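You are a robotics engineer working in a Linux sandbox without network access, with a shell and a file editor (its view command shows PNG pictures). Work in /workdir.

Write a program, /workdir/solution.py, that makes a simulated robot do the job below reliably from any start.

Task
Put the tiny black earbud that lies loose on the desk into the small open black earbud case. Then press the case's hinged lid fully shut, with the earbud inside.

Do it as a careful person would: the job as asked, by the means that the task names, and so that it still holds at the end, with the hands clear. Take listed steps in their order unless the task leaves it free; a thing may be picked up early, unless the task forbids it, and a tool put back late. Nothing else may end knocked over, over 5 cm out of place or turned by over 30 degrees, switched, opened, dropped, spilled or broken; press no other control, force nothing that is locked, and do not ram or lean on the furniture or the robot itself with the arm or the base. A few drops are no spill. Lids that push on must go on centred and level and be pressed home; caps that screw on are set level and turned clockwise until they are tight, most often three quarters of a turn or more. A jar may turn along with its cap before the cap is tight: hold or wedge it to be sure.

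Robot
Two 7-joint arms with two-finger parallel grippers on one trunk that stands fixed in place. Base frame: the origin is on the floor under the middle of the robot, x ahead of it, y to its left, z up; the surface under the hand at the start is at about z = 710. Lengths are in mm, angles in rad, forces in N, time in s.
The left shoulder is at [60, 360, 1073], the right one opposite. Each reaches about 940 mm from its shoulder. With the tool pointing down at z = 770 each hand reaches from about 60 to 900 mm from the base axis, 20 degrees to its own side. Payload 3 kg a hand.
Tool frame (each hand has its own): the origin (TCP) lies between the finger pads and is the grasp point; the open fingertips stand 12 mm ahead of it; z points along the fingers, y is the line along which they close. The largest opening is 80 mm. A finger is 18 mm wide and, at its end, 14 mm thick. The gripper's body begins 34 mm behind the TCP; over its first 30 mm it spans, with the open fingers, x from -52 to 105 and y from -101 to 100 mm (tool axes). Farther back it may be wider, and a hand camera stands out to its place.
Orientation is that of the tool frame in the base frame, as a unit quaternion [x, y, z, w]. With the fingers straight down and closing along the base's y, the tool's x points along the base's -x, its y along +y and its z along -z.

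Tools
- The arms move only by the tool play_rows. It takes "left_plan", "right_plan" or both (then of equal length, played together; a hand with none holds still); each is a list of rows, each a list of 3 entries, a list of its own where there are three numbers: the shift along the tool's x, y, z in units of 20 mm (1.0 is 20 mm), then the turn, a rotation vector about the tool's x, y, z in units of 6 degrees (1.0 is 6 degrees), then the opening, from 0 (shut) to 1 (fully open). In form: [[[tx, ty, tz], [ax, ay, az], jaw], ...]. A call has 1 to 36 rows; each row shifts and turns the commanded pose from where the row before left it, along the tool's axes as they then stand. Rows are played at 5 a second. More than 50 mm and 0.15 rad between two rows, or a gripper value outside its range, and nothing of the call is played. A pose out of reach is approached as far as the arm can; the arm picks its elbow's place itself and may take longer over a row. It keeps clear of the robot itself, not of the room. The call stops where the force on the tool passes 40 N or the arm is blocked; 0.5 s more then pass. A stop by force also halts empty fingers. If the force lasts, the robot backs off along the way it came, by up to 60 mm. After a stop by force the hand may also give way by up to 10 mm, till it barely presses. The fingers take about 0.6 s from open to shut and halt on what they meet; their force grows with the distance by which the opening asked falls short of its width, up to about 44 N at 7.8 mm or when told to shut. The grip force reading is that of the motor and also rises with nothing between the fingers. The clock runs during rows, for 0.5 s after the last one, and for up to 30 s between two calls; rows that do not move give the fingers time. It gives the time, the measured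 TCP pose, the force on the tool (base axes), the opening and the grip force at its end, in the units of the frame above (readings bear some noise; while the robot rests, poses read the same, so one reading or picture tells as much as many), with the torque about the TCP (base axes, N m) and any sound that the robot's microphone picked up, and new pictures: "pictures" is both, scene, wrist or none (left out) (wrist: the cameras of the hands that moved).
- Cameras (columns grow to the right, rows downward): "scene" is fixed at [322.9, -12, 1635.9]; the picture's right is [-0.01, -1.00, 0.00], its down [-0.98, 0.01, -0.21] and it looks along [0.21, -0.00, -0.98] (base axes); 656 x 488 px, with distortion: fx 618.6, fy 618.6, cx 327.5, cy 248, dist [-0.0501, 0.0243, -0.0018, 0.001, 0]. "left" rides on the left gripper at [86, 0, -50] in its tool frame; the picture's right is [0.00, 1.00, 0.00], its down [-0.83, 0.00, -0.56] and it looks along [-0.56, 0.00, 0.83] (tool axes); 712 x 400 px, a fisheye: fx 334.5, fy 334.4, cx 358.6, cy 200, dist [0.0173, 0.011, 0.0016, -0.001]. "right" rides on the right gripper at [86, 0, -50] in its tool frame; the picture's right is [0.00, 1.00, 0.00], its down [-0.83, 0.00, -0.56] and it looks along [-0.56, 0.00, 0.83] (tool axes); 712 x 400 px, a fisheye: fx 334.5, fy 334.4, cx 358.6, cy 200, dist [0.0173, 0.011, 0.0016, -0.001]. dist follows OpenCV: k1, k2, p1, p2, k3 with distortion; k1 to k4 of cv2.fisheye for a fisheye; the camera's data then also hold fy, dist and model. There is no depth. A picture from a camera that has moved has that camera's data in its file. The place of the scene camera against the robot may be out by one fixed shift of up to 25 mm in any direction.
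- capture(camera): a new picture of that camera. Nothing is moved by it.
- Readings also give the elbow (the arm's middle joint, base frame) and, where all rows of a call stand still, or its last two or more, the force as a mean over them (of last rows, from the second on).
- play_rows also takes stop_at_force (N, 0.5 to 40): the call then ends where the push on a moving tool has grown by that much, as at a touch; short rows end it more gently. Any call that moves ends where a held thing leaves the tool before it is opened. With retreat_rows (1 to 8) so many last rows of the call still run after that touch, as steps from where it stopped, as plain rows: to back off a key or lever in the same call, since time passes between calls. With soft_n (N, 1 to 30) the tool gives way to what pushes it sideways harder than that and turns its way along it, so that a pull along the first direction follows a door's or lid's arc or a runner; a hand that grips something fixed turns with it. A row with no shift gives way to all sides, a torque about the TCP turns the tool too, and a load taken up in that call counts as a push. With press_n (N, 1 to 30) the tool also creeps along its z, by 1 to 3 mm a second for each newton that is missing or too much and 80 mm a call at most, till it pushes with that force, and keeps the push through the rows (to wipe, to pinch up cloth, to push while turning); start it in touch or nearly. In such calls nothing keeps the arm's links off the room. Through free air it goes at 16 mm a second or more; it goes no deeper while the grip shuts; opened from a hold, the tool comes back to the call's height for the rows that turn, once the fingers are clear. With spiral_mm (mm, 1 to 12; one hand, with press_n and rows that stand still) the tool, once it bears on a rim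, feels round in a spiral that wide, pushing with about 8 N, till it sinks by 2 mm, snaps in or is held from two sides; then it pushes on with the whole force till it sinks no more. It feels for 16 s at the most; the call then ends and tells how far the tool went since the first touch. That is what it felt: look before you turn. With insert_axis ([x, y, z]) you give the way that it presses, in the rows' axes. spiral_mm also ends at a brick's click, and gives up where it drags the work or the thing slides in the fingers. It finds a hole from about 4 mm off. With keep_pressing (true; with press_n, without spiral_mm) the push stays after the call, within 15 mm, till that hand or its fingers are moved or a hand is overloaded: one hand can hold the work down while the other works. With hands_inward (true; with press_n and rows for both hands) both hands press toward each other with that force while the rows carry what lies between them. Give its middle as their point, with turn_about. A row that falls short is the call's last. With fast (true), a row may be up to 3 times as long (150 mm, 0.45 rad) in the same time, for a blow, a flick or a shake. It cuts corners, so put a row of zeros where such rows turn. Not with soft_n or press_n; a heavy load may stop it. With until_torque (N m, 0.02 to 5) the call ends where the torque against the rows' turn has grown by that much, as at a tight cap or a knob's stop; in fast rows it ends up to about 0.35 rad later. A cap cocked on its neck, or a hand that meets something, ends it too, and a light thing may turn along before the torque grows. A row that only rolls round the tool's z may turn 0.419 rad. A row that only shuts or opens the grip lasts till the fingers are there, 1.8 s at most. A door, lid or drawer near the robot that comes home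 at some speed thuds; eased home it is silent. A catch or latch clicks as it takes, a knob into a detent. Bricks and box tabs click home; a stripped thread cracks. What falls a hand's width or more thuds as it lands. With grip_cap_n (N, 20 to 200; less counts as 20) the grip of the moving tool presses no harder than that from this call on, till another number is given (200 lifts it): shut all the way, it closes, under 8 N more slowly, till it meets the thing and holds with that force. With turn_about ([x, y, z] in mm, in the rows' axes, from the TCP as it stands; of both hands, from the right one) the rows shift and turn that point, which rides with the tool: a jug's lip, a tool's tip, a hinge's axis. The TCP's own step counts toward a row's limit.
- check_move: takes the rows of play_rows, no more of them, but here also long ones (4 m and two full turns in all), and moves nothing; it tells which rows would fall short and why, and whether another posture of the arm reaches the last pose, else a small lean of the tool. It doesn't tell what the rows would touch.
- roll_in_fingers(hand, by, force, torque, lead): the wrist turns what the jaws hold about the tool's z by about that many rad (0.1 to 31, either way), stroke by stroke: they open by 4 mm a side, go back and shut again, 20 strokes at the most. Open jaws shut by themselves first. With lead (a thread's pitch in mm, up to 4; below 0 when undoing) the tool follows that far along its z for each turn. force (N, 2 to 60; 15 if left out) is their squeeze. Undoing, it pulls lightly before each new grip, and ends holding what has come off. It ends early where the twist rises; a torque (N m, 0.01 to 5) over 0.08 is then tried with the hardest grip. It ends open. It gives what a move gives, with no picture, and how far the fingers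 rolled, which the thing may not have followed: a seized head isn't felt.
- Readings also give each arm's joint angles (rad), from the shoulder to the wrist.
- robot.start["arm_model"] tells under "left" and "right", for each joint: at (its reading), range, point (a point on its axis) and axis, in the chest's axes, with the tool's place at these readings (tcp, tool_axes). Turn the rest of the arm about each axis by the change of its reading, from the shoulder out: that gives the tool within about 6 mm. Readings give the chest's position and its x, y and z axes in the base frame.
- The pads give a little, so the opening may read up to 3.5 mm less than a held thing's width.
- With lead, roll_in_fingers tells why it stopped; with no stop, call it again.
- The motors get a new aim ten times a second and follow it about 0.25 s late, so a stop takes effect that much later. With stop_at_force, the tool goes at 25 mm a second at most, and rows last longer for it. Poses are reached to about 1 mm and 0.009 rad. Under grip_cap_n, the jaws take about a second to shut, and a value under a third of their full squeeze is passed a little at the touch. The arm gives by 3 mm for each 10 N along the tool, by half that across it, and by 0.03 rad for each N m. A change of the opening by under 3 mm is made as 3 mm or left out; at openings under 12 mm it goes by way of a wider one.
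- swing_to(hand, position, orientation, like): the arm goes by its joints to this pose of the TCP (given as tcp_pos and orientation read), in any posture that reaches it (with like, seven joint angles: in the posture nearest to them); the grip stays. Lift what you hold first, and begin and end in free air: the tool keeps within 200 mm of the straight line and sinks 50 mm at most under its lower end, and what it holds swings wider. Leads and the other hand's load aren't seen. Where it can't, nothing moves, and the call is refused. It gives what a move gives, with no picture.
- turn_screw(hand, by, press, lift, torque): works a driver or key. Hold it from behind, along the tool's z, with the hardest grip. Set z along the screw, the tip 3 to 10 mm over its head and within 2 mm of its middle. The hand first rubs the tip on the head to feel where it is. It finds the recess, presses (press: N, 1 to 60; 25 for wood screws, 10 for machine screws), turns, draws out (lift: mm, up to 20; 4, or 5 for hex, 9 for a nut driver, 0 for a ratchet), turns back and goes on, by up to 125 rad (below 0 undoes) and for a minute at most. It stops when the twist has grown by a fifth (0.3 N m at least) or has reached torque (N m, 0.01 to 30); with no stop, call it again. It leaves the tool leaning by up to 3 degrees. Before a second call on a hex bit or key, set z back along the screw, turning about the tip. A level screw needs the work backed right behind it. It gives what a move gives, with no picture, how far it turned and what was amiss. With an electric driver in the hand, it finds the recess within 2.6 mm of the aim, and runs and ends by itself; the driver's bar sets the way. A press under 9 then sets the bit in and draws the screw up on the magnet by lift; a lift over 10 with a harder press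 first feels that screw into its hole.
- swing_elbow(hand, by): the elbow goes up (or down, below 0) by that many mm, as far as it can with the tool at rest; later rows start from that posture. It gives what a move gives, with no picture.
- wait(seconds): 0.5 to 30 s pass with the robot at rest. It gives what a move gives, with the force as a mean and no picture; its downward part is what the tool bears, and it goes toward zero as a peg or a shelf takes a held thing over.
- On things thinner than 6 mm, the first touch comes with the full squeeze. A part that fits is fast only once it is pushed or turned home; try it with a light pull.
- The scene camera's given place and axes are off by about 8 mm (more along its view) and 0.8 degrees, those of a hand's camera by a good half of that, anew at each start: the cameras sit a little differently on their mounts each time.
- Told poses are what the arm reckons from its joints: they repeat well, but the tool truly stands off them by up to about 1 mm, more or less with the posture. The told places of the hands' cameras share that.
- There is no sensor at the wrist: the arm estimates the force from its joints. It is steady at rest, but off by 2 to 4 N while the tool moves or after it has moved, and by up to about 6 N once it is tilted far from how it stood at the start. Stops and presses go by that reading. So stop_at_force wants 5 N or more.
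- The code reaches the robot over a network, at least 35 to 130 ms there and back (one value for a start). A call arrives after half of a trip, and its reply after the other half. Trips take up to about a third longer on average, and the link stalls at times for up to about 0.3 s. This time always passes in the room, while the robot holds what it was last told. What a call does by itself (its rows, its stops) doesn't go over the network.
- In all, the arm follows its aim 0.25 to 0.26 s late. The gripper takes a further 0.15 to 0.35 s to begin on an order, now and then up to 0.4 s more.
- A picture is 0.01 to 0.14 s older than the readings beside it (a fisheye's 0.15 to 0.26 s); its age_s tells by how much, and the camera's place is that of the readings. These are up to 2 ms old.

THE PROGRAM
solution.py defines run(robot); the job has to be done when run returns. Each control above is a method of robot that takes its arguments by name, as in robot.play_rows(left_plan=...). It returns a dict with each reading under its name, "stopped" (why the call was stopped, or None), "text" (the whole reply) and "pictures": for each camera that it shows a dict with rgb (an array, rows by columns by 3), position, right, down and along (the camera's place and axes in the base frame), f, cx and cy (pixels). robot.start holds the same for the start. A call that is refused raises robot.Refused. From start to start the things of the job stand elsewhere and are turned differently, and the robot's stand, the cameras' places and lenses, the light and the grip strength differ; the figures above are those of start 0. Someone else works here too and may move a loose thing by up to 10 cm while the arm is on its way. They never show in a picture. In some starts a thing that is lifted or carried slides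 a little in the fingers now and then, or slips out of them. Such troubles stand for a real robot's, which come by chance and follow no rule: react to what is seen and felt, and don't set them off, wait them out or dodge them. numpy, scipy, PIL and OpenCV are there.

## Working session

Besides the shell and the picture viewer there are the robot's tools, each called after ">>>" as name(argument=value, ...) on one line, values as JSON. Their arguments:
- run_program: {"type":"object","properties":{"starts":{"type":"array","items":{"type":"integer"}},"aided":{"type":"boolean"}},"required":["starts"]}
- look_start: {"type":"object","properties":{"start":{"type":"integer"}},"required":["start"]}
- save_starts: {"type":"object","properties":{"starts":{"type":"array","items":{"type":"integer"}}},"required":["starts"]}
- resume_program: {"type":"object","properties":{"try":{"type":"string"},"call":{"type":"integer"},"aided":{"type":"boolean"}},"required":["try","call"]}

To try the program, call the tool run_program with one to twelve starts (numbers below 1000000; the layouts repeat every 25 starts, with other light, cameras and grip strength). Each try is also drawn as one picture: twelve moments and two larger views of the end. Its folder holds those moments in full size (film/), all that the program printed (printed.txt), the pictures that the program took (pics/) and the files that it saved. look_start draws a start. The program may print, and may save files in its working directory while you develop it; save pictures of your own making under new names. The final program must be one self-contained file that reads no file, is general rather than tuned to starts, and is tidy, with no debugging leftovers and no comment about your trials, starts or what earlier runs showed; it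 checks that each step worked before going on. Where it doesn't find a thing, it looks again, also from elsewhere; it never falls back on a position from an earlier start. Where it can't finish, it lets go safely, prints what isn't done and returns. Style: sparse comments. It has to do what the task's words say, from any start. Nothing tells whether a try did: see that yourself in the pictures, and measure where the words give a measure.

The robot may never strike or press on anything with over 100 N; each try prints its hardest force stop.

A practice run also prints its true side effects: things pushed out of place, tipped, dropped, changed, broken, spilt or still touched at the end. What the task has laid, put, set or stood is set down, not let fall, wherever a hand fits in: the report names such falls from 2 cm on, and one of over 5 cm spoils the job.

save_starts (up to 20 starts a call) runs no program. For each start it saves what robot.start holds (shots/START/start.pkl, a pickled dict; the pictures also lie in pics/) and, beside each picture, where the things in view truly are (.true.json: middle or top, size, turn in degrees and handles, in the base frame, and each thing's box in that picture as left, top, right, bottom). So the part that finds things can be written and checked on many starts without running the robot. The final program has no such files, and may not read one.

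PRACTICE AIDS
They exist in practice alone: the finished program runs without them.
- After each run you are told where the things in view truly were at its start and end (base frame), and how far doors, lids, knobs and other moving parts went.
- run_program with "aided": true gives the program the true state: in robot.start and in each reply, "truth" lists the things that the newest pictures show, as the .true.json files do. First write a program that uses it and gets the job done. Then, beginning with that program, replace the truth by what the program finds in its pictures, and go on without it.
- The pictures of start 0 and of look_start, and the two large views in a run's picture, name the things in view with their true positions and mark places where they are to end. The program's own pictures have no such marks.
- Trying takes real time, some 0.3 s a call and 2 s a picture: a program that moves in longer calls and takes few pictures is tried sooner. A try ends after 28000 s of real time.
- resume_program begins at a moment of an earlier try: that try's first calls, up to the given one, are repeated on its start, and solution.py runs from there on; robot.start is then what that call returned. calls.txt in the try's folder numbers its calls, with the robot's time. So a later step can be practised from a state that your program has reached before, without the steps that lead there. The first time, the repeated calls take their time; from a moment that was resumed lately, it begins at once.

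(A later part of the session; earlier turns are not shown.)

```bash
cd /workdir && cat src/e_job.py dev/aided.py dev/fake.py
```

```text
# ---------------------------------------------------------------- the job

class Job:
    def __init__(self, robot):
        self.robot = robot
        self.arms = [Arm(robot, "right"), Arm(robot, "left")]
        self.room = self.case = self.bud = self.grip = None
        self.stowed = False
        self.way_back = []

    def planner(self, arm=None):
        return Planner(arm or self.arm, self.room, self.case, self.bud, self.grip)

    def go(self, what, ranked):
        """Travel to the start of the best stroke that has a route."""
        for entry in ranked:
            route = self.planner().route(entry[1])
            if route is not None:
                self.way_back = []
                self.arm.move(*route, step=22)
                return entry
        raise OutOfReach(f"no safe way to {what}")

    def park(self):
        poses = np.array([[[*self.arm.home[:3], yaw, 0, 80]] for yaw in range(0, 360, 45)])
        self.go("draw back", self.planner().rank(poses, np.abs(wrap(poses[:, 0, 3])) / 10))

    def use(self, arm):
        if arm is not self.arm:
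            self.park()
            self.arm = arm
            self.ready()

    def best_arm(self, what, rank):
        costs = [min([entry[0] + 8 * (arm is not self.arm) for entry in rank(self.planner(arm))] or [np.inf]) for arm in self.arms]
        if np.isinf(min(costs)):
            raise OutOfReach(f"neither hand can {what}")
        return self.arms[int(np.argmin(costs))]

    def visit(self, target, yaw, distance, slant, opening=80):
        strokes, cost = view_strokes(target, yaw, distance, slant)
        high = keeps(corners(strokes), (self.room.ground_gap, HAND, 70))
        self.go("look", self.planner().rank(opened(strokes[high], opening), cost[high], tight=30))
        return self.look()

    def approach(self, what, kind, rank):
        """Hover at the start of a stroke that was planned from a look taken right there."""
        for attempt in range(5):
            before = self.arm.pose
            entry = self.go(what, rank(self.planner()))
            if attempt and span(before, self.arm.pose) < 20:
                self.way_back = [self.arm.pose]
                return entry
            self.check(kind)
        raise Retry(f"the {kind} does not stay put")

    def make_room(self, worker):
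        """Draw the case into the open if the worker's hand can't get at it where it stands."""
        for _ in range(4):
            if self.planner(worker).workable(12):
                return
            rank = lambda planner: planner.pulls(worker)
            self.use(self.best_arm("draw the case out", rank))
            _, (_, hook, end, way_out), case = self.approach("draw the case out", "case", rank)
            self.arm.move(hook, stop_at_force=10)
            self.way_back = []
            self.arm.move(end, way_out)
            self.case = case
            self.check("case")
        raise Retry("the case is still hard to get at")

    def pick(self):
        _, (hover, goal) = self.approach("grip the earbud", "bud", Planner.picks)
        self.arm.move(goal, stop_at_force=10)
        width = self.arm.squeeze()
        if not 9 < width < 22:
            raise Retry("the earbud is not between the fingers")
        self.grip, self.bud = (goal[4], round(width)), None
        self.arm.move(opened(hover, width))

    def insert(self):
        _, (hover, goal) = self.approach("put the earbud in", "case", Planner.inserts)
        self.arm.move(goal, stop_at_force=8)
        width = self.arm.read("width")
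        if width < 8:
            raise Retry("the earbud slipped out")
        self.arm.release(width + RELEASE)
        self.grip, self.stowed = None, True
        self.arm.move(opened(hover, width + RELEASE))
        self.check("case")

    def shut(self):
        _, (behind, over, down) = self.approach("shut the lid", "case", Planner.shuts)
        self.arm.move(over, step=6)
        self.way_back.insert(0, over)
        heard = self.arm.move(down, raised(down, -2.5), step=3, hold=2)
        print(heard, self.arm.read("ft_force"), (self.arm.read("tcp_pos") - down[:3]).round(1))
        self.arm.move(over, behind)
        self.case[4] = 0
        self.check("case")

    def run(self):
        self.prepare()
        carrier = self.best_arm("grip the earbud", Planner.picks)
        self.make_room(carrier)
        self.use(carrier)
        self.pick()
        self.insert()
        self.use(self.best_arm("shut the lid", Planner.shuts))
        self.shut()
        self.park()


# ---- dev: truth-based perception and recording
import pickle, time
LOG = []
def truth_of(reply):
    return {t['name']: t for t in reply.get('truth') or []}
class Aided(Job):
    def shoot(self, cam, tag):
        if cam != 'scene':
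            self.arm.reply = self.robot.wait(seconds=0.5)
        r = self.robot.capture(camera=cam)
        self.T = truth_of(r); self.known.update(self.T)
        LOG.append(dict(tag=tag, cam=cam, pic=r['pictures'][cam], read={k: v for k, v in self.arm.reply.items() if k not in ('pictures', 'arm_model', 'truth')}, truth=r.get('truth'),
                        known={k: self.known.get(k) for k in ('earbud', 'earbud case', 'earbud case lid')}, corner=getattr(self, 'corner', None), laden=self.grip is not None))
        c, l, e = (self.known.get(k) for k in ('earbud case', 'earbud case lid', 'earbud'))
        if tag in ('case', 'bud'): print(' ', tag, self.arm.pose.round(0), 'case', c['centre'], c['yaw'], c['tilt'], l['now'], 'bud', e['centre'], e['yaw'], e['tilt'])
    def look(self):
        self.shoot(self.arm.side, 'view')
    def update(self):
        c, l, e = (self.known.get(k) for k in ('earbud case', 'earbud case lid', 'earbud'))
        self.case = np.array([*c['centre'][:2], self.room.level(np.array(c['centre'])), c['yaw'], l['now']], float)
        if self.grip is None and not self.stowed:
            self.bud = np.array([*e['centre'][:2], self.room.level(np.array(e['centre'])), e['yaw']], float)
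    def check(self, kind):
        self.shoot(self.arm.side, kind); self.update()
    def prepare(self):
        self.known = truth_of(self.robot.start)
        for arm in self.arms:
            arm.move(arm.home, step=35)
        self.shoot('scene', 'scene')
        off = next(np.array(self.known[n]['centre'][:2]) - r for n, r in [('microphone', (564, 124)), ('microphone arm', (585, 246)), ('headset', (650, 385)), ('left ctrl key', (556, -296))] if n in self.known)
        self.corner = np.r_[np.round(off / 50) * 50 + [442.5, -92.5], DESK, 0]
        self.room = Room(self.corner); self.seen = set()
        self.ready()
    def ready(self):
        if self.arm.side in self.seen: return
        self.seen.add(self.arm.side)
        for target, heading, distance, slant, opening in (([120, 110, 0], 0, 400, 14, 44), ([130, 130, 0], 90, 320, 34, 10)):
            self.visit(to_world(np.array(target, float), self.corner), heading, distance, slant, opening)
        self.update()
def run(robot):
    t = time.process_time()
    try:
        Aided(robot).run()
    finally:
        print('cpu', round(time.process_time() - t, 1))
        pickle.dump(LOG, open('log.pkl', 'wb'))
"""Kinematic stand-in for the robot, to test planning offline."""
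import itertools, sys, pickle, json, time, numpy as np
from scipy.spatial.transform import Rotation as Rot
def load(parts):
    ns = {'__name__': 'sol'}
    exec(compile(''.join(open('/workdir/' + p).read() for p in parts), 'sol', 'exec'), ns)
    return ns
def layout(s):
    T = {}
    for c in ['left', 'right', 'scene']:
        for t in json.load(open(f'/workdir/shots/{s}/pics/000_{c}.true.json'))['things']: T[t['name']] = t
    if 'microphone' not in T:
        o = {9: (-100, 0)}.get(s % 25)
        if o: T['microphone'] = dict(name='microphone', centre=np.array([564 + o[0], 124 + o[1], 860]))
    return pickle.load(open(f'/workdir/shots/{s}/start.pkl', 'rb')), T
class Fake:
    class Refused(Exception): pass
    def __init__(s, S, start, T):
        s.start = dict(start, truth=list(T.values())); s.T = T; s.S = S; s.state = dict(start); s.arms = {h: S['Arm'](s, h) for h in ('left', 'right')}
        s.pose = {h: s.arms[h].measured() for h in s.arms}; s.held = None; s.rows = 0; s.trace = []; s.margin = 9
    def reply(s): return dict(s.state, text='', stopped=None, truth=list(s.T.values()), pictures={c: None for c in ('left', 'right', 'scene')})
    def wait(s, seconds): return s.reply()
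    def capture(s, camera): return s.reply()
    def play_rows(s, left_plan=None, right_plan=None, **kw):
        h = 'left' if left_plan else 'right'; a = s.arms[h]; p, R = s.pose[h]; q = np.array([s.state[h + '_joint angles']], float)
        for t, w, jaw in left_plan or right_plan:
            assert np.linalg.norm(t) * 20 <= 50 and np.radians(np.linalg.norm(w) * 6) <= .15, (t, w)
            s.rows += 1; p0, R0 = p, R
            p = p + R @ t * 20; R = R @ Rot.from_rotvec(np.array(w) * 6, degrees=True).as_matrix()
            for _ in range(3):
                tcp, ax, P, A = a.chain(q); J = np.concatenate([np.cross(A, tcp - P) / 1000, A], -1)[:, 0].T
                q = q + np.linalg.pinv(J) @ np.r_[(p - tcp[0]) / 1000, Rot.from_matrix(R @ ax[0].T).as_rotvec()]
            s.margin = min(s.margin, np.minimum(q - a.limits[:, 0], a.limits[:, 1] - q).min())
            c, e = s.T['earbud case'], s.T['earbud']; width = jaw * 80
            if jaw > 0: s.held = None
            elif 'grip_cap_n' in kw and s.held is None:
                s.held = e; e['centre'] = np.array(e['centre']) - R[:, 1] * ((np.array(e['centre']) - p) @ R[:, 1])
            if s.held is not None:
                t = s.held; t['centre'] = p + R @ R0.T @ (t['centre'] - p0); t['yaw'] += np.degrees(Rot.from_matrix(R @ R0.T).as_rotvec()[2]); width = 17
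            s.state[h + '_width'] = width
            s.trace.append((h, np.r_[p, np.degrees(np.arctan2(-R[0, 1], R[1, 1])), np.degrees(np.arctan2(R[2, 0], -R[2, 2])), width], s.held is e))
        s.pose[h] = p, R; s.state.update({h + '_tcp_pos': p, h + '_orientation': Rot.from_matrix(R).as_quat(), h + '_joint angles': q[0]})
        return s.reply()
def teleporting(S):
    old = S['Aided'].check
    def check(self, kind):
        c = self.robot.T['earbud case']; c['centre'] = np.r_[self.case[:2], 720]; c['yaw'] = self.case[3]; self.robot.T['earbud case lid']['now'] = self.case[4]; old(self, kind)
    S['Aided'].check = check
if __name__ == '__main__':
    np.set_printoptions(suppress=True, precision=1, linewidth=160)
    S = load(['src/a_geometry.py', 'src/c_arm.py', 'src/d_plan.py', 'src/e_job.py', 'dev/aided.py'])
    teleporting(S)
    if '-q' in sys.argv: S['print'] = lambda *a: None
    for s in [int(a) for a in sys.argv[1:] if a != '-q']:
        st, T = layout(s); r = Fake(S, st, T); job = S['Aided'](r); t = time.time(); c0 = np.array(T['earbud case']['centre']); y0 = T['earbud case']['yaw']; res = 'ok'
        try: job.run()
        except S['Retry'] as e: res = str(e)
        P = np.array([p for h, p, _ in r.trace]); Z = [p[2] for _, p, l in r.trace if l]
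        print(s, res, 'room %.1f' % S['least'](job.room.gap, S['HAND'], P).min(), 'joint %.2f' % r.margin, 'rows', r.rows, 'arms', ''.join(k[0] for k, _ in itertools.groupby(h for h, _, _ in r.trace))[2:], 'fall %.0f' % (T['earbud']['centre'][2] - 719.5), 'carry z %.0f' % max(Z or [0]), 'case moved', (T['earbud case']['centre'] - c0)[:2], round(T['earbud case']['yaw'] - y0), 't %.0f' % (time.time() - t), flush=True)
```

```bash
cd /workdir && cat dev/cam.py dev/fit0.py && ls runs runs/* start0/pics && cat shots/0/pics/000_scene.true.json | head -c 3000
```

```text
import numpy as np, cv2, pickle
from scipy.spatial.transform import Rotation as Rot
def axes(p): return np.array([p['right'],p['down'],p['along']],float)
def project(p,P):
    P=np.asarray(P,float); c=(P-p['position'])@axes(p).T
    x,y,z=c[...,0],c[...,1],c[...,2]; k=p['dist']
    if p['model']=='fisheye':
        r=np.hypot(x,y)+1e-9; t=np.arctan2(r,z); t2=t*t
        s=t*(1+t2*(k[0]+t2*(k[1]+t2*(k[2]+t2*k[3]))))/r
        u,v=x*s,y*s
    else:
        x=x/z;y=y/z;r2=x*x+y*y; s=1+r2*(k[0]+r2*(k[1]+r2*k[4]))
        u=x*s+2*k[2]*x*y+k[3]*(r2+2*x*x); v=y*s+k[2]*(r2+2*y*y)+2*k[3]*x*y
    return np.stack([p['cx']+p['f']*u,p['cy']+p['fy']*v],-1)
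def rays(p,uv):
    uv=np.asarray(uv,float).reshape(-1,1,2); K=np.array([[p['f'],0,p['cx']],[0,p['fy'],p['cy']],[0,0,1]])
    n=(cv2.fisheye.undistortPoints(uv,K,np.array(p['dist'],float)) if p['model']=='fisheye' else cv2.undistortPoints(uv,K,np.array(p['dist'],float))).reshape(-1,2)
    d=np.c_[n,np.ones(len(n))]@axes(p); return d/np.linalg.norm(d,axis=1,keepdims=True)
def sample(p,P,interp=cv2.INTER_CUBIC):
    uv=project(p,P).astype(np.float32); return cv2.remap(p['rgb'],uv[...,0],uv[...,1],interp)
def gam(im,g=.6): return (255*(im/255.)**g).astype(np.uint8)
def save(n,im): cv2.imwrite(n,im[...,::-1])
def tool(e,h='right'): return np.array(e['read'][h+'_tcp_pos']),Rot.from_quat(e['read'][h+'_orientation']).as_matrix()
from cam import *
from scipy.optimize import least_squares
from scipy import ndimage as ndi
def unit(v): v=np.asarray(v,float); return v/np.linalg.norm(v,axis=-1,keepdims=True)
def ring(L,W,r,n=7):
    t=np.linspace(0,np.pi/2,n); o=[]
    for k,(sx,sy) in enumerate([(1,1),(-1,1),(-1,-1),(1,-1)]):
        a=t+k*np.pi/2; o.append(np.c_[sx*(L/2-r)+r*np.cos(a),sy*(W/2-r)+r*np.sin(a)])
    return np.vstack(o)
def slab(L,W,r,levels): return np.vstack([np.c_[ring(L-2*i,W-2*i,r-i),np.full(28,z)] for z,i in levels])
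def ball(r,n=120):
    i=np.arange(n)+.5; z=1-2*i/n; a=i*2.39996; s=np.sqrt(1-z*z); return r*np.c_[s*np.cos(a),s*np.sin(a),z]
def place(P,x,y,yaw,z=710): return Rot.from_euler('z',yaw,degrees=True).apply(P)+[x,y,z]
def corrected(e,c,h='right'):
    p=dict(e['pic']); _,R=tool(e,h); A=Rot.from_rotvec(R@np.radians(c[3:])).as_matrix()
    p['position']=p['position']+R@c[:3]
    for k in('right','down','along'): p[k]=A@p[k]
    return p
def outline(p,parts,step):
    o=p['position']; allp=np.vstack(parts); d=allp.mean(0)-o; D=np.linalg.norm(d); d/=D
    e1=unit(np.cross(d,p['down'])); E=np.array([e1,np.cross(d,e1)])
    flat=lambda P:((P-o)@E.T/((P-o)@d)[:,None]*D).astype(np.float32)
    Q=[flat(P) for P in parts]; H=[cv2.convexHull(q,returnPoints=False)[:,0] for q in Q]
    I,J,W,N=[],[],[],[]; base=0
    for k,(q,h) in enumerate(zip(Q,H)):
        a,b=h,np.roll(h,-1); seg=q[b]-q[a]; l=np.linalg.norm(seg,axis=1)+1e-9; cum=np.r_[0,np.cumsum(l)]
        s=np.arange(0,cum[-1],step); i=np.searchsorted(cum,s,'right')-1; w=(s-cum[i])/l[i]
        pt=q[a[i]]+w[:,None]*seg[i]; n=np.c_[seg[i,1],-seg[i,0]]/l[i,None]
        n*=np.sign(((pt-q.mean(0))*n).sum(1))[:,None]
        ok=np.ones(len(s),bool)
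        for m in range(len(parts)):
            if m!=k: ok&=np.array([cv2.pointPolygonTest(Q[m][H[m]],(float(x),float(y)),True)<-step for x,y in pt])
        I+=list(base+a[i][ok]);J+=list(base+b[i][ok]);W+=list(w[ok]);N+=list(n[ok]@E); base+=len(q)
    return np.array(I),np.array(J),np.array(W)[:,None],np.array(N)
def grey(p): return cv2.GaussianBlur(p['rgb'].astype(np.float32)[...,:2].mean(2),(0,0),.6)
def edges(p,X,N,reach,pol=1):
    uv=project(p,X); n=unit(project(p,X+N*.1)-uv); t=np.arange(-reach-1,reach+1.01,.25)
    S=uv[:,None]+t[None,:,None]*n[:,None]
    g=ndi.map_coordinates(grey(p),[S[...,1],S[...,0]],order=3,cval=np.nan)
    G=(g[:,8:]-g[:,:-8]); G=np.abs(G) if pol==0 else G*pol
    ok=np.isfinite(G).all(1); G=np.nan_to_num(G); k=G.argmax(1); r=np.arange(len(k))
    ok&=(k>0)&(k<G.shape[1]-1)&(G[r,k]>6)
    return uv+t[4:-4][k][:,None]*n,n,ok
def fit(E,models,x0,sig,reaches=(12,8,5,3,2,2),step=1.5):
    keys=list(x0); x=np.array([x0[k] for k in keys],float); s=np.array([sig.get(k,1e-3) for k in keys]); xi=x.copy()
    cam=lambda d:np.array([d[k] for k in('cx','cy','cz','rx','ry','rz')])
    for reach in reaches:
        d=dict(zip(keys,x)); obs=[]
        for ei,e in enumerate(E):
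            p=corrected(e,cam(d))
            for m,(f,pol,views) in enumerate(models):
                if views is not None and ei not in views: continue
                parts=f(d); P=np.vstack(parts)
                if ((P-p['position'])@p['along']).min()<5: continue
                I,J,W,N=outline(p,parts,step); X=P[I]*(1-W)+P[J]*W
                t,n,ok=edges(p,X,N,reach,pol); ok&=~((t[:,1]>285)&(abs(t[:,0]-358)>105))
                obs.append((ei,m,I[ok],J[ok],W[ok],t[ok],n[ok]))
        def res(x):
            d=dict(zip(keys,x)); Ps=[np.vstack(f(d)) for f,_,_ in models]; cs=[corrected(e,cam(d)) for e in E]
            return np.concatenate([((project(cs[ei],Ps[m][I]*(1-W)+Ps[m][J]*W)-t)*n).sum(1) for ei,m,I,J,W,t,n in obs]+[(x-xi)/s*.5])
        r=least_squares(res,x,loss='soft_l1',f_scale=max(.4,reach/6),x_scale=s,max_nfev=15); x=r.x
        print(reach,len(r.fun),np.median(abs(r.fun)).round(2))
    return dict(zip(keys,x))
def show(p,parts,w,out=300):
    P=np.vstack(parts); c=(P.min(0)+P.max(0))/2; o=p['position']
    d=c-o; D=np.linalg.norm(d); d/=D; r=unit(np.cross(d,[0,0,1.])); u=np.cross(d,r)
    a,b=np.meshgrid(np.linspace(-w,w,out),np.linspace(-w,w,out))
    im=gam(sample(p,c+a[...,None]*r+b[...,None]*u),.5).copy()
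    I,J,W,N=outline(p,parts,w/25); X=P[I]*(1-W)+P[J]*W
    q=(X-o)@np.array([r,u]).T/((X-o)@d)[:,None]*D
    for x,y in (q+w)/(2*w)*(out-1): cv2.circle(im,(int(x*16),int(y*16)),12,(0,255,0),-1,cv2.LINE_AA,4)
    return im
def case(d):
    body=slab(d['L'],d['W'],d['r'],[(0,d['b0']),(d['b1'],0),(d['H']-d['t1'],0),(d['H'],d['t0'])])
    lid=slab(d['L'],d['W'],d['r'],[(d['g'],d['l0']),(d['g']+1,0),(d['T']-d['c1'],0),(d['T'],d['c0'])])
    lid=Rot.from_euler('x',-d['lid'],degrees=True).apply(lid-[0,d['hv'],0])+[0,d['hv'],d['hz']]
    return [place(P,d['x'],d['y'],d['yaw']) for P in(body,lid)]
def bud(d):
    body=slab(d['bL'],d['bW'],d['br'],[(0,d['bi']),(d['bc'],0),(d['bH']-d['bc2'],0),(d['bH'],d['bi2'])])
    return [place(P,d['bx'],d['by'],d['byaw']) for P in(body,ball(d['tr'])+[d['tx'],d['ty'],d['tz']])]
if __name__=='__main__':
    L=pickle.load(open('log1.pkl','rb')); E=[e for e in L if e['tag']=='env']
    x0=dict(cx=0,cy=0,cz=0,rx=0,ry=0,rz=0,x=559,y=-15,yaw=133,lid=100,L=66,W=36,r=13,H=20,b0=1.5,b1=2,t0=.5,t1=1,g=.5,l0=.5,T=12,c0=2.5,c1=4,hv=18,hz=20,
      bx=641,by=-9,byaw=-13,bL=16,bW=14,br=5,bi=1.5,bc=2,bH=10,bc2=2,bi2=1.5,tr=3.2,tx=6,ty=4,tz=9)
    sig={k:1. for k in x0}; sig.update(cx=5,cy=5,cz=5,lid=.01,byaw=.01,L=.2,W=.2,H=.05,hz=.05,r=3,x=2,y=2,bx=2,by=2)
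    d=fit(E,[(case,1,None),(bud,1,[0,1,2,7,8,9,10,11,12,13])],x0,sig)
    print({k:round(float(v),2) for k,v in d.items()}); pickle.dump(d,open('d1.pkl','wb'))
    c=np.array([d[k] for k in('cx','cy','cz','rx','ry','rz')])
    save('/tmp/a.png',np.vstack([np.hstack([show(corrected(E[i],c),case(d),50) for i in (0,5,9,11)]),np.hstack([show(corrected(E[i],c),bud(d),16) for i in (7,9,11,12)])]))
runs:
003_start23
004_start0
005_start24
006_start12

runs/003_start23:
pics

runs/004_start0:
calls.txt
film
film.png
log.pkl
pics
printed.txt
solution.py

runs/005_start24:
calls.txt
film
film.png
log.pkl
pics
printed.txt
solution.py

runs/006_start12:
calls.txt
film
film.png
log.pkl
pics
printed.txt
solution.py

start0/pics:
000_left.json
000_left.png
000_right.json
000_right.png
000_scene.json
000_scene.png
{"time_s": 0.0, "things": [{"name": "earbud", "centre": [641.0, -9.0, 716.0], "size": [18.0, 15.0, 12.0], "yaw": -13.0, "tilt": 0, "foot_top_z": [710.0, 722.0], "box": [316, 169, 327, 183]}, {"name": "earbud case", "centre": [559.0, -15.0, 720.0], "size": [66.0, 36.0, 20.0], "yaw": 133.0, "tilt": 0, "foot_top_z": [710.0, 730.0], "box": [306, 207, 346, 247]}, {"name": "earbud case lid", "centre": [539.0, -34.0, 747.0], "handles": [[537.0, -36.0, 764.0]], "moves": "turns", "axis": [0.68, -0.73, 0.0], "pivot": [546.0, -27.0, 730.0], "now": 100.0, "shut_open": [0.0, 100.0], "box": [321, 220, 357, 253]}, {"name": "microphone forearm", "centre": [656.0, 240.0, 884.0], "moves": "turns", "axis": [0.0, 0.0, 1.0], "pivot": [690.0, 259.0, 825.0], "now": -0.0, "shut_open": [-40.0, 60.0], "box": [115, 113, 159, 170]}, {"name": "microphone arm", "centre": [585.0, 246.0, 813.0], "handles": [[583.0, 245.0, 812.0]], "moves": "turns", "axis": [0.0, 0.0, 1.0], "pivot": [475.0, 232.0, 800.0], "now":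 0.0, "shut_open": [-50.0, 15.0], "box": [122, 113, 163, 288]}, {"name": "microphone mute button", "centre": [571.0, 140.0, 893.0], "handles": [[571.0, 140.0, 895.0]], "moves": "slides", "axis": [0.09, 0.21, -0.97], "now": -0.0, "shut_open": [0.0, 2.0], "box": [198, 183, 208, 194]}, {"name": "microphone", "centre": [564.0, 124.0, 860.0], "moves": "turns", "axis": [-0.92, 0.4, 0.0], "pivot": [615.0, 217.0, 888.0], "now": -0.0, "shut_open": [-10.0, 45.0], "box": [152, 161, 276, 240]}, {"name": "headset", "centre": [650.0, 385.0, 801.0], "size": [84.0, 181.0, 197.0], "yaw": -90.0, "tilt": 0, "foot_top_z": [703.0, 900.0], "box": [28, 181, 93, 223]}, {"name": "left ctrl key", "centre": [556.0, -296.0, 729.0], "handles": [[556.0, -296.0, 731.0]], "moves": "slides", "axis": [0.05, 0.0, -1.0], "now": -0.0, "shut_open": [0.0, 3.0], "box": [502, 221, 517, 231]}, {"name": "sys key", "centre": [556.0, -320.0, 729.0], "handles": [[556.0, -320.0, 731.0]], "moves": "slides", "axis": [0.05, 0.0, -1.0], "now": -0.0, "shut_open": [0.0, 3.0], "box": [518, 220, 532, 231]}, {"name": "left shift key", "centre": [575.0, -305.0, 730.0], "handles": [[575.0, -305.0, 732.0]], "moves": "slides", "axis": [0.05, 0.0, -1.0], "now": -0.0, "shut_open": [0.0, 3.0], "box": [502, 208, 528, 219]}, {"name": "left alt key", "centre": [556.0, -343.0, 729.0], "handles": [[556.0, -343.0, 731.0]], "moves": "slides", "axis": [0.05, 0.0, -1.0], "now": -0.0, "shut_open": [0.0, 3.0], "box": [533, 220, 547, 231]}, {"name": "z key", "centre": [575.0, -336.0, 730.0], "handles": [[575.0, -336.0, 732.0]], "moves": "slides", "axis": [0.05, 0.0, -1.0], "now": -0.0, "shut_open": [0.0, 3.0], "box": [529, 208, 541, 218]}, {"name": "caps key", "centre": [594.0, -301.0, 731.0], "handles": [[594.0, -301.0, 733.0]], "moves": "slides",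 "axis": [0.05, 0.0, -1.0], "now": -0.0, "shut_open": [0.0, 3.0], "box": [501, 196, 521, 207]}, {"name": "a key", "centre": [594.0, -327.0, 731.0], "handles": [[594.0, -327.0, 733.0]], "moves": "slides
```

View /workdir/start0/pics/000_scene.png

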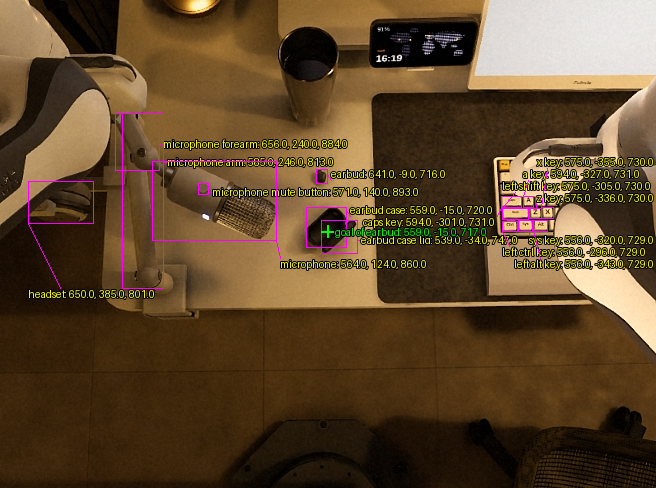

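```bash
cd /workdir && cat > dev/build.sh <<'EOF'
#!/bin/bash
cd /workdir
case $1 in
 aided) cat src/a_geometry.py src/c_arm.py src/d_plan.py src/e_job.py dev/aided.py > solution.py;;
 rec) cat src/a_geometry.py src/b_vision.py src/c_arm.py src/d_plan.py src/e_job.py dev/rec.py > solution.py;;
 final) cat src/a_geometry.py src/b_vision.py src/c_arm.py src/d_plan.py src/e_job.py > solution.py;;
esac
wc -l solution.py
EOF
chmod +x dev/build.sh && dev/build.sh aided
```

```text
833 solution.py
```

>>> run_program(starts=[0,2], aided=true)

```text
start 0: the program ran to its end; ended at 79 s after 35 calls; force stops 0; side effects: earbud case was pushed out of place; picture: runs/007_start0/film.png
truly, at the start (base frame, mm): earbud middle [641.0, -9.0, 716.0], turned -13.0 degrees; earbud case middle [559.0, -15.0, 720.0], turned 133.0 degrees; earbud case lid middle [539.0, -34.0, 747.0], turned to 100.0 degrees (shut 0.0, open 100.0); microphone forearm middle [656.0, 240.0, 884.0], turned to -0.0 degrees (shut -40.0, open 60.0); microphone arm middle [585.0, 246.0, 813.0], turned to 0.0 degrees (shut -50.0, open 15.0); microphone mute button middle [571.0, 140.0, 893.0], slid to -0.0 (shut 0.0, open 2.0); microphone middle [564.0, 124.0, 860.0], turned to -0.0 degrees (shut -10.0, open 45.0); headset middle [650.0, 385.0, 801.0], turned -90.0 degrees; left ctrl key middle [556.0, -296.0, 729.0], slid to -0.0 (shut 0.0, open 3.0); sys key middle [556.0, -320.0, 729.0], slid to -0.0 (shut 0.0, open 3.0); left shift key middle [575.0, -305.0, 730.0], slid to -0.0 (shut 0.0, open 3.0); left alt key middle [556.0, -343.0, 729.0], slid to -0.0 (shut 0.0, open 3.0); z key middle [575.0, -336.0, 730.0], slid to -0.0 (shut 0.0, open 3.0); caps key middle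 [594.0, -301.0, 731.0], slid to -0.0 (shut 0.0, open 3.0); a key middle [594.0, -327.0, 731.0], slid to -0.0 (shut 0.0, open 3.0); x key middle [575.0, -355.0, 730.0], slid to -0.0 (shut 0.0, open 3.0)
truly, at the end (base frame, mm): earbud middle [606.0, 29.0, 720.0], turned 54.0 degrees; earbud case middle [606.0, 29.0, 720.0], turned 134.0 degrees; earbud case lid middle [587.0, 10.0, 747.0], turned to 99.4 degrees (shut 0.0, open 100.0); aluminium wrist rest middle [493.0, -440.0, 722.0], turned -90.0 degrees; microphone arm middle [585.0, 246.0, 813.0], turned to 0.0 degrees (shut -50.0, open 15.0); microphone forearm middle [656.0, 240.0, 884.0], turned to -0.0 degrees (shut -40.0, open 60.0); space key middle [556.0, -415.0, 729.0], slid to -0.0 (shut 0.0, open 3.0); right alt key middle [556.0, -484.0, 729.0], slid to -0.0 (shut 0.0, open 3.0); fn key middle [556.0, -503.0, 729.0], slid to -0.0 (shut 0.0, open 3.0); m key middle [575.0, -450.0, 730.0], slid to -0.0 (shut 0.0, open 3.0); n key middle [575.0, -431.0, 730.0], slid to -0.0 (shut 0.0, open 3.0); microphone mute button middle [571.0, 140.0, 893.0], slid to -0.0 (shut 0.0, open 2.0); right ctrl key middle [556.0, -522.0, 729.0], slid to -0.0 (shut 0.0, open 3.0); comma key middle [575.0, -469.0, 730.0], slid to -0.0 (shut 0.0, open 3.0); b key middle [575.0, -412.0, 730.0], slid to -0.0 (shut 0.0, open 3.0); dot key middle [575.0, -488.0, 730.0], slid to -0.0 (shut 0.0, open 3.0)
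truly, parts that move: earbud case lid turns from 0 (shut) to 100 (open) degrees: 100 at the start, 87.7 to 100 on the way, 99.4 at the end; microphone forearm turns from -40 (shut) to 60 (open) degrees: -0 at the start, -0 to -0 on the way, -0 at the end; microphone arm turns from -50 (shut) to 15 (open) degrees: 0 at the start, 0 to 0 on the way, 0 at the end; microphone mute button slides from 0 (shut) to 2 (open) mm: -0 at the start, -0 to -0 on the way, -0 at the end; microphone turns from -10 (shut) to 45 (open) degrees: -0 at the start, -0 to -0 on the way, -0 at the end; left ctrl key slides from 0 (shut) to 3 (open) mm: -0 at the start, -0 to -0 on the way, -0 at the end; sys key slides from 0 (shut) to 3 (open) mm: -0 at the start, -0 to -0 on the way, -0 at the end; left shift key slides from 0 (shut) to 3 (open) mm: -0 at the start, -0 to -0 on the way, -0 at the end
  bud [641.  -9. 754. -12.   0.  46.] case [559.0, -15.0, 720.0] 133.0 0 100.0 bud [641.0, -9.0, 716.0] -13.0 0
  case [557. -17. 755.  53.  -6.  14.] case [559.0, -15.0, 720.0] 133.0 0 100.0 bud [557.0, -17.0, 747.0] 53.0 6
  case [557. -17. 755.  53.  -6.  19.] case [559.0, -15.0, 720.0] 133.0 0 100.0 bud [559.0, -15.0, 720.0] 53.0 0
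  case [519. -51. 768. 133. -16.   0.] case [559.0, -15.0, 720.0] 133.0 0 100.0 bud [559.0, -15.0, 720.0] 53.0 0
 [ 1.5 -1.2  1.1] [-0.1  0.3 -1.9]
  case [519. -51. 768. 133. -16.   0.] case [606.0, 29.0, 720.0] 134.0 0 99.4 bud [606.0, 29.0, 720.0] 54.0 0
cpu 10.2

start 2: the program ran to its end; ended at 96 s after 37 calls; force stops 0; side effects: none; picture: runs/007_start2/film.png
truly, at the start (base frame, mm): earbud middle [449.0, 42.0, 716.0], turned 146.0 degrees; earbud case middle [613.0, -41.0, 720.0], turned 7.0 degrees; earbud case lid middle [610.0, -14.0, 747.0], turned to 100.0 degrees (shut 0.0, open 100.0); microphone forearm middle [606.0, 190.0, 884.0], turned to -0.0 degrees (shut -40.0, open 60.0); microphone mute button middle [521.0, 91.0, 893.0], slid to -0.0 (shut 0.0, open 2.0); microphone arm middle [535.0, 196.0, 813.0], turned to 0.0 degrees (shut -50.0, open 15.0); microphone middle [514.0, 74.0, 860.0], turned to -0.0 degrees (shut -10.0, open 45.0); headset middle [600.0, 335.0, 801.0], turned -90.0 degrees; brown phone middle [757.0, -209.0, 828.0], turned 1.0 degrees; esc key middle [601.0, -343.0, 734.0], slid to -0.0 (shut 0.0, open 3.0); function one key middle [601.0, -362.0, 734.0], slid to -0.0 (shut 0.0, open 3.0); tick key middle [582.0, -343.0, 733.0], slid to -0.0 (shut 0.0, open 3.0); one key middle [582.0, -362.0, 733.0], slid to -0.0 (shut 0.0, open 3.0); function two key middle [601.0, -381.0, 734.0], slid to -0.0 (shut 0.0, open 3.0); tab key middle [563.0, -348.0, 732.0], slid to -0.0 (shut 0.0, open 3.0); small monitor middle [778.0, -468.0, 846.0], turned to -0.0 degrees (shut 0.0, open 20.0)
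truly, at the end (base frame, mm): earbud middle [623.0, -78.0, 721.0], turned -2.0 degrees; earbud case middle [624.0, -79.0, 720.0], turned 18.0 degrees; earbud case lid middle [617.0, -56.0, 748.0], turned to 89.0 degrees (shut 0.0, open 100.0); aluminium wrist rest middle [443.0, -490.0, 722.0], turned -90.0 degrees; space key middle [506.0, -465.0, 729.0], slid to -0.0 (shut 0.0, open 3.0); left alt key middle [506.0, -393.0, 729.0], slid to -0.0 (shut 0.0, open 3.0); v key middle [525.0, -443.0, 730.0], slid to -0.0 (shut 0.0, open 3.0); c key middle [525.0, -424.0, 730.0], slid to -0.0 (shut 0.0, open 3.0); b key middle [525.0, -462.0, 730.0], slid to -0.0 (shut 0.0, open 3.0); sys key middle [506.0, -370.0, 729.0], slid to -0.0 (shut 0.0, open 3.0); x key middle [525.0, -405.0, 730.0], slid to -0.0 (shut 0.0, open 3.0); n key middle [525.0, -481.0, 730.0], slid to -0.0 (shut 0.0, open 3.0); z key middle [525.0, -386.0, 730.0], slid to -0.0 (shut 0.0, open 3.0); m key middle [525.0, -500.0, 730.0], slid to -0.0 (shut 0.0, open 3.0); left ctrl key middle [506.0, -346.0, 729.0], slid to -0.0 (shut 0.0, open 3.0); right alt key middle [506.0, -533.0, 729.0], slid to -0.0 (shut 0.0, open 3.0)
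truly, parts that move: earbud case lid turns from 0 (shut) to 100 (open) degrees: 100 at the start, 89 to 100 on the way, 89 at the end; microphone forearm turns from -40 (shut) to 60 (open) degrees: -0 at the start, -0 to -0 on the way, -0 at the end; microphone mute button slides from 0 (shut) to 2 (open) mm: -0 at the start, -0 to -0 on the way, -0 at the end; microphone arm turns from -50 (shut) to 15 (open) degrees: 0 at the start, 0 to 0 on the way, 0 at the end; microphone turns from -10 (shut) to 45 (open) degrees: -0 at the start, -0 to -0 on the way, -0 at the end; esc key slides from 0 (shut) to 3 (open) mm: -0 at the start, -0 to -0 on the way, -0 at the end; function one key slides from 0 (shut) to 3 (open) mm: -0 at the start, -0 to -0 on the way, -0 at the end; tick key slides from 0 (shut) to 3 (open) mm: -0 at the start, -0 to -0 on the way, -0 at the end
  bud [416.  42. 751.  42. -25.  80.] case [613.0, -41.0, 720.0] 7.0 0 100.0 bud [449.0, 42.0, 716.0] 146.0 0
  case [605. -56. 757. 237.  30.  17.] case [613.0, -41.0, 720.0] 7.0 0 100.0 bud [609.0, -47.0, 749.0] -33.0 56
  case [604. -58. 757. 237.  36.  22.] case [613.0, -41.0, 720.0] 7.0 0 100.0 bud [613.0, -41.0, 721.0] -12.0 90
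  case [598. -36. 766.   7.   0.  80.] case [613.0, -41.0, 720.0] 7.0 0 100.0 bud [613.0, -41.0, 721.0] -12.0 90
 [-0.1 -0.5  2.6] [-0.6  1.4 -2. ]
  case [598. -36. 766.   7.   0.  80.] case [624.0, -79.0, 720.0] 18.0 0 89.0 bud [623.0, -78.0, 721.0] -2.0 90
cpu 15.9
```

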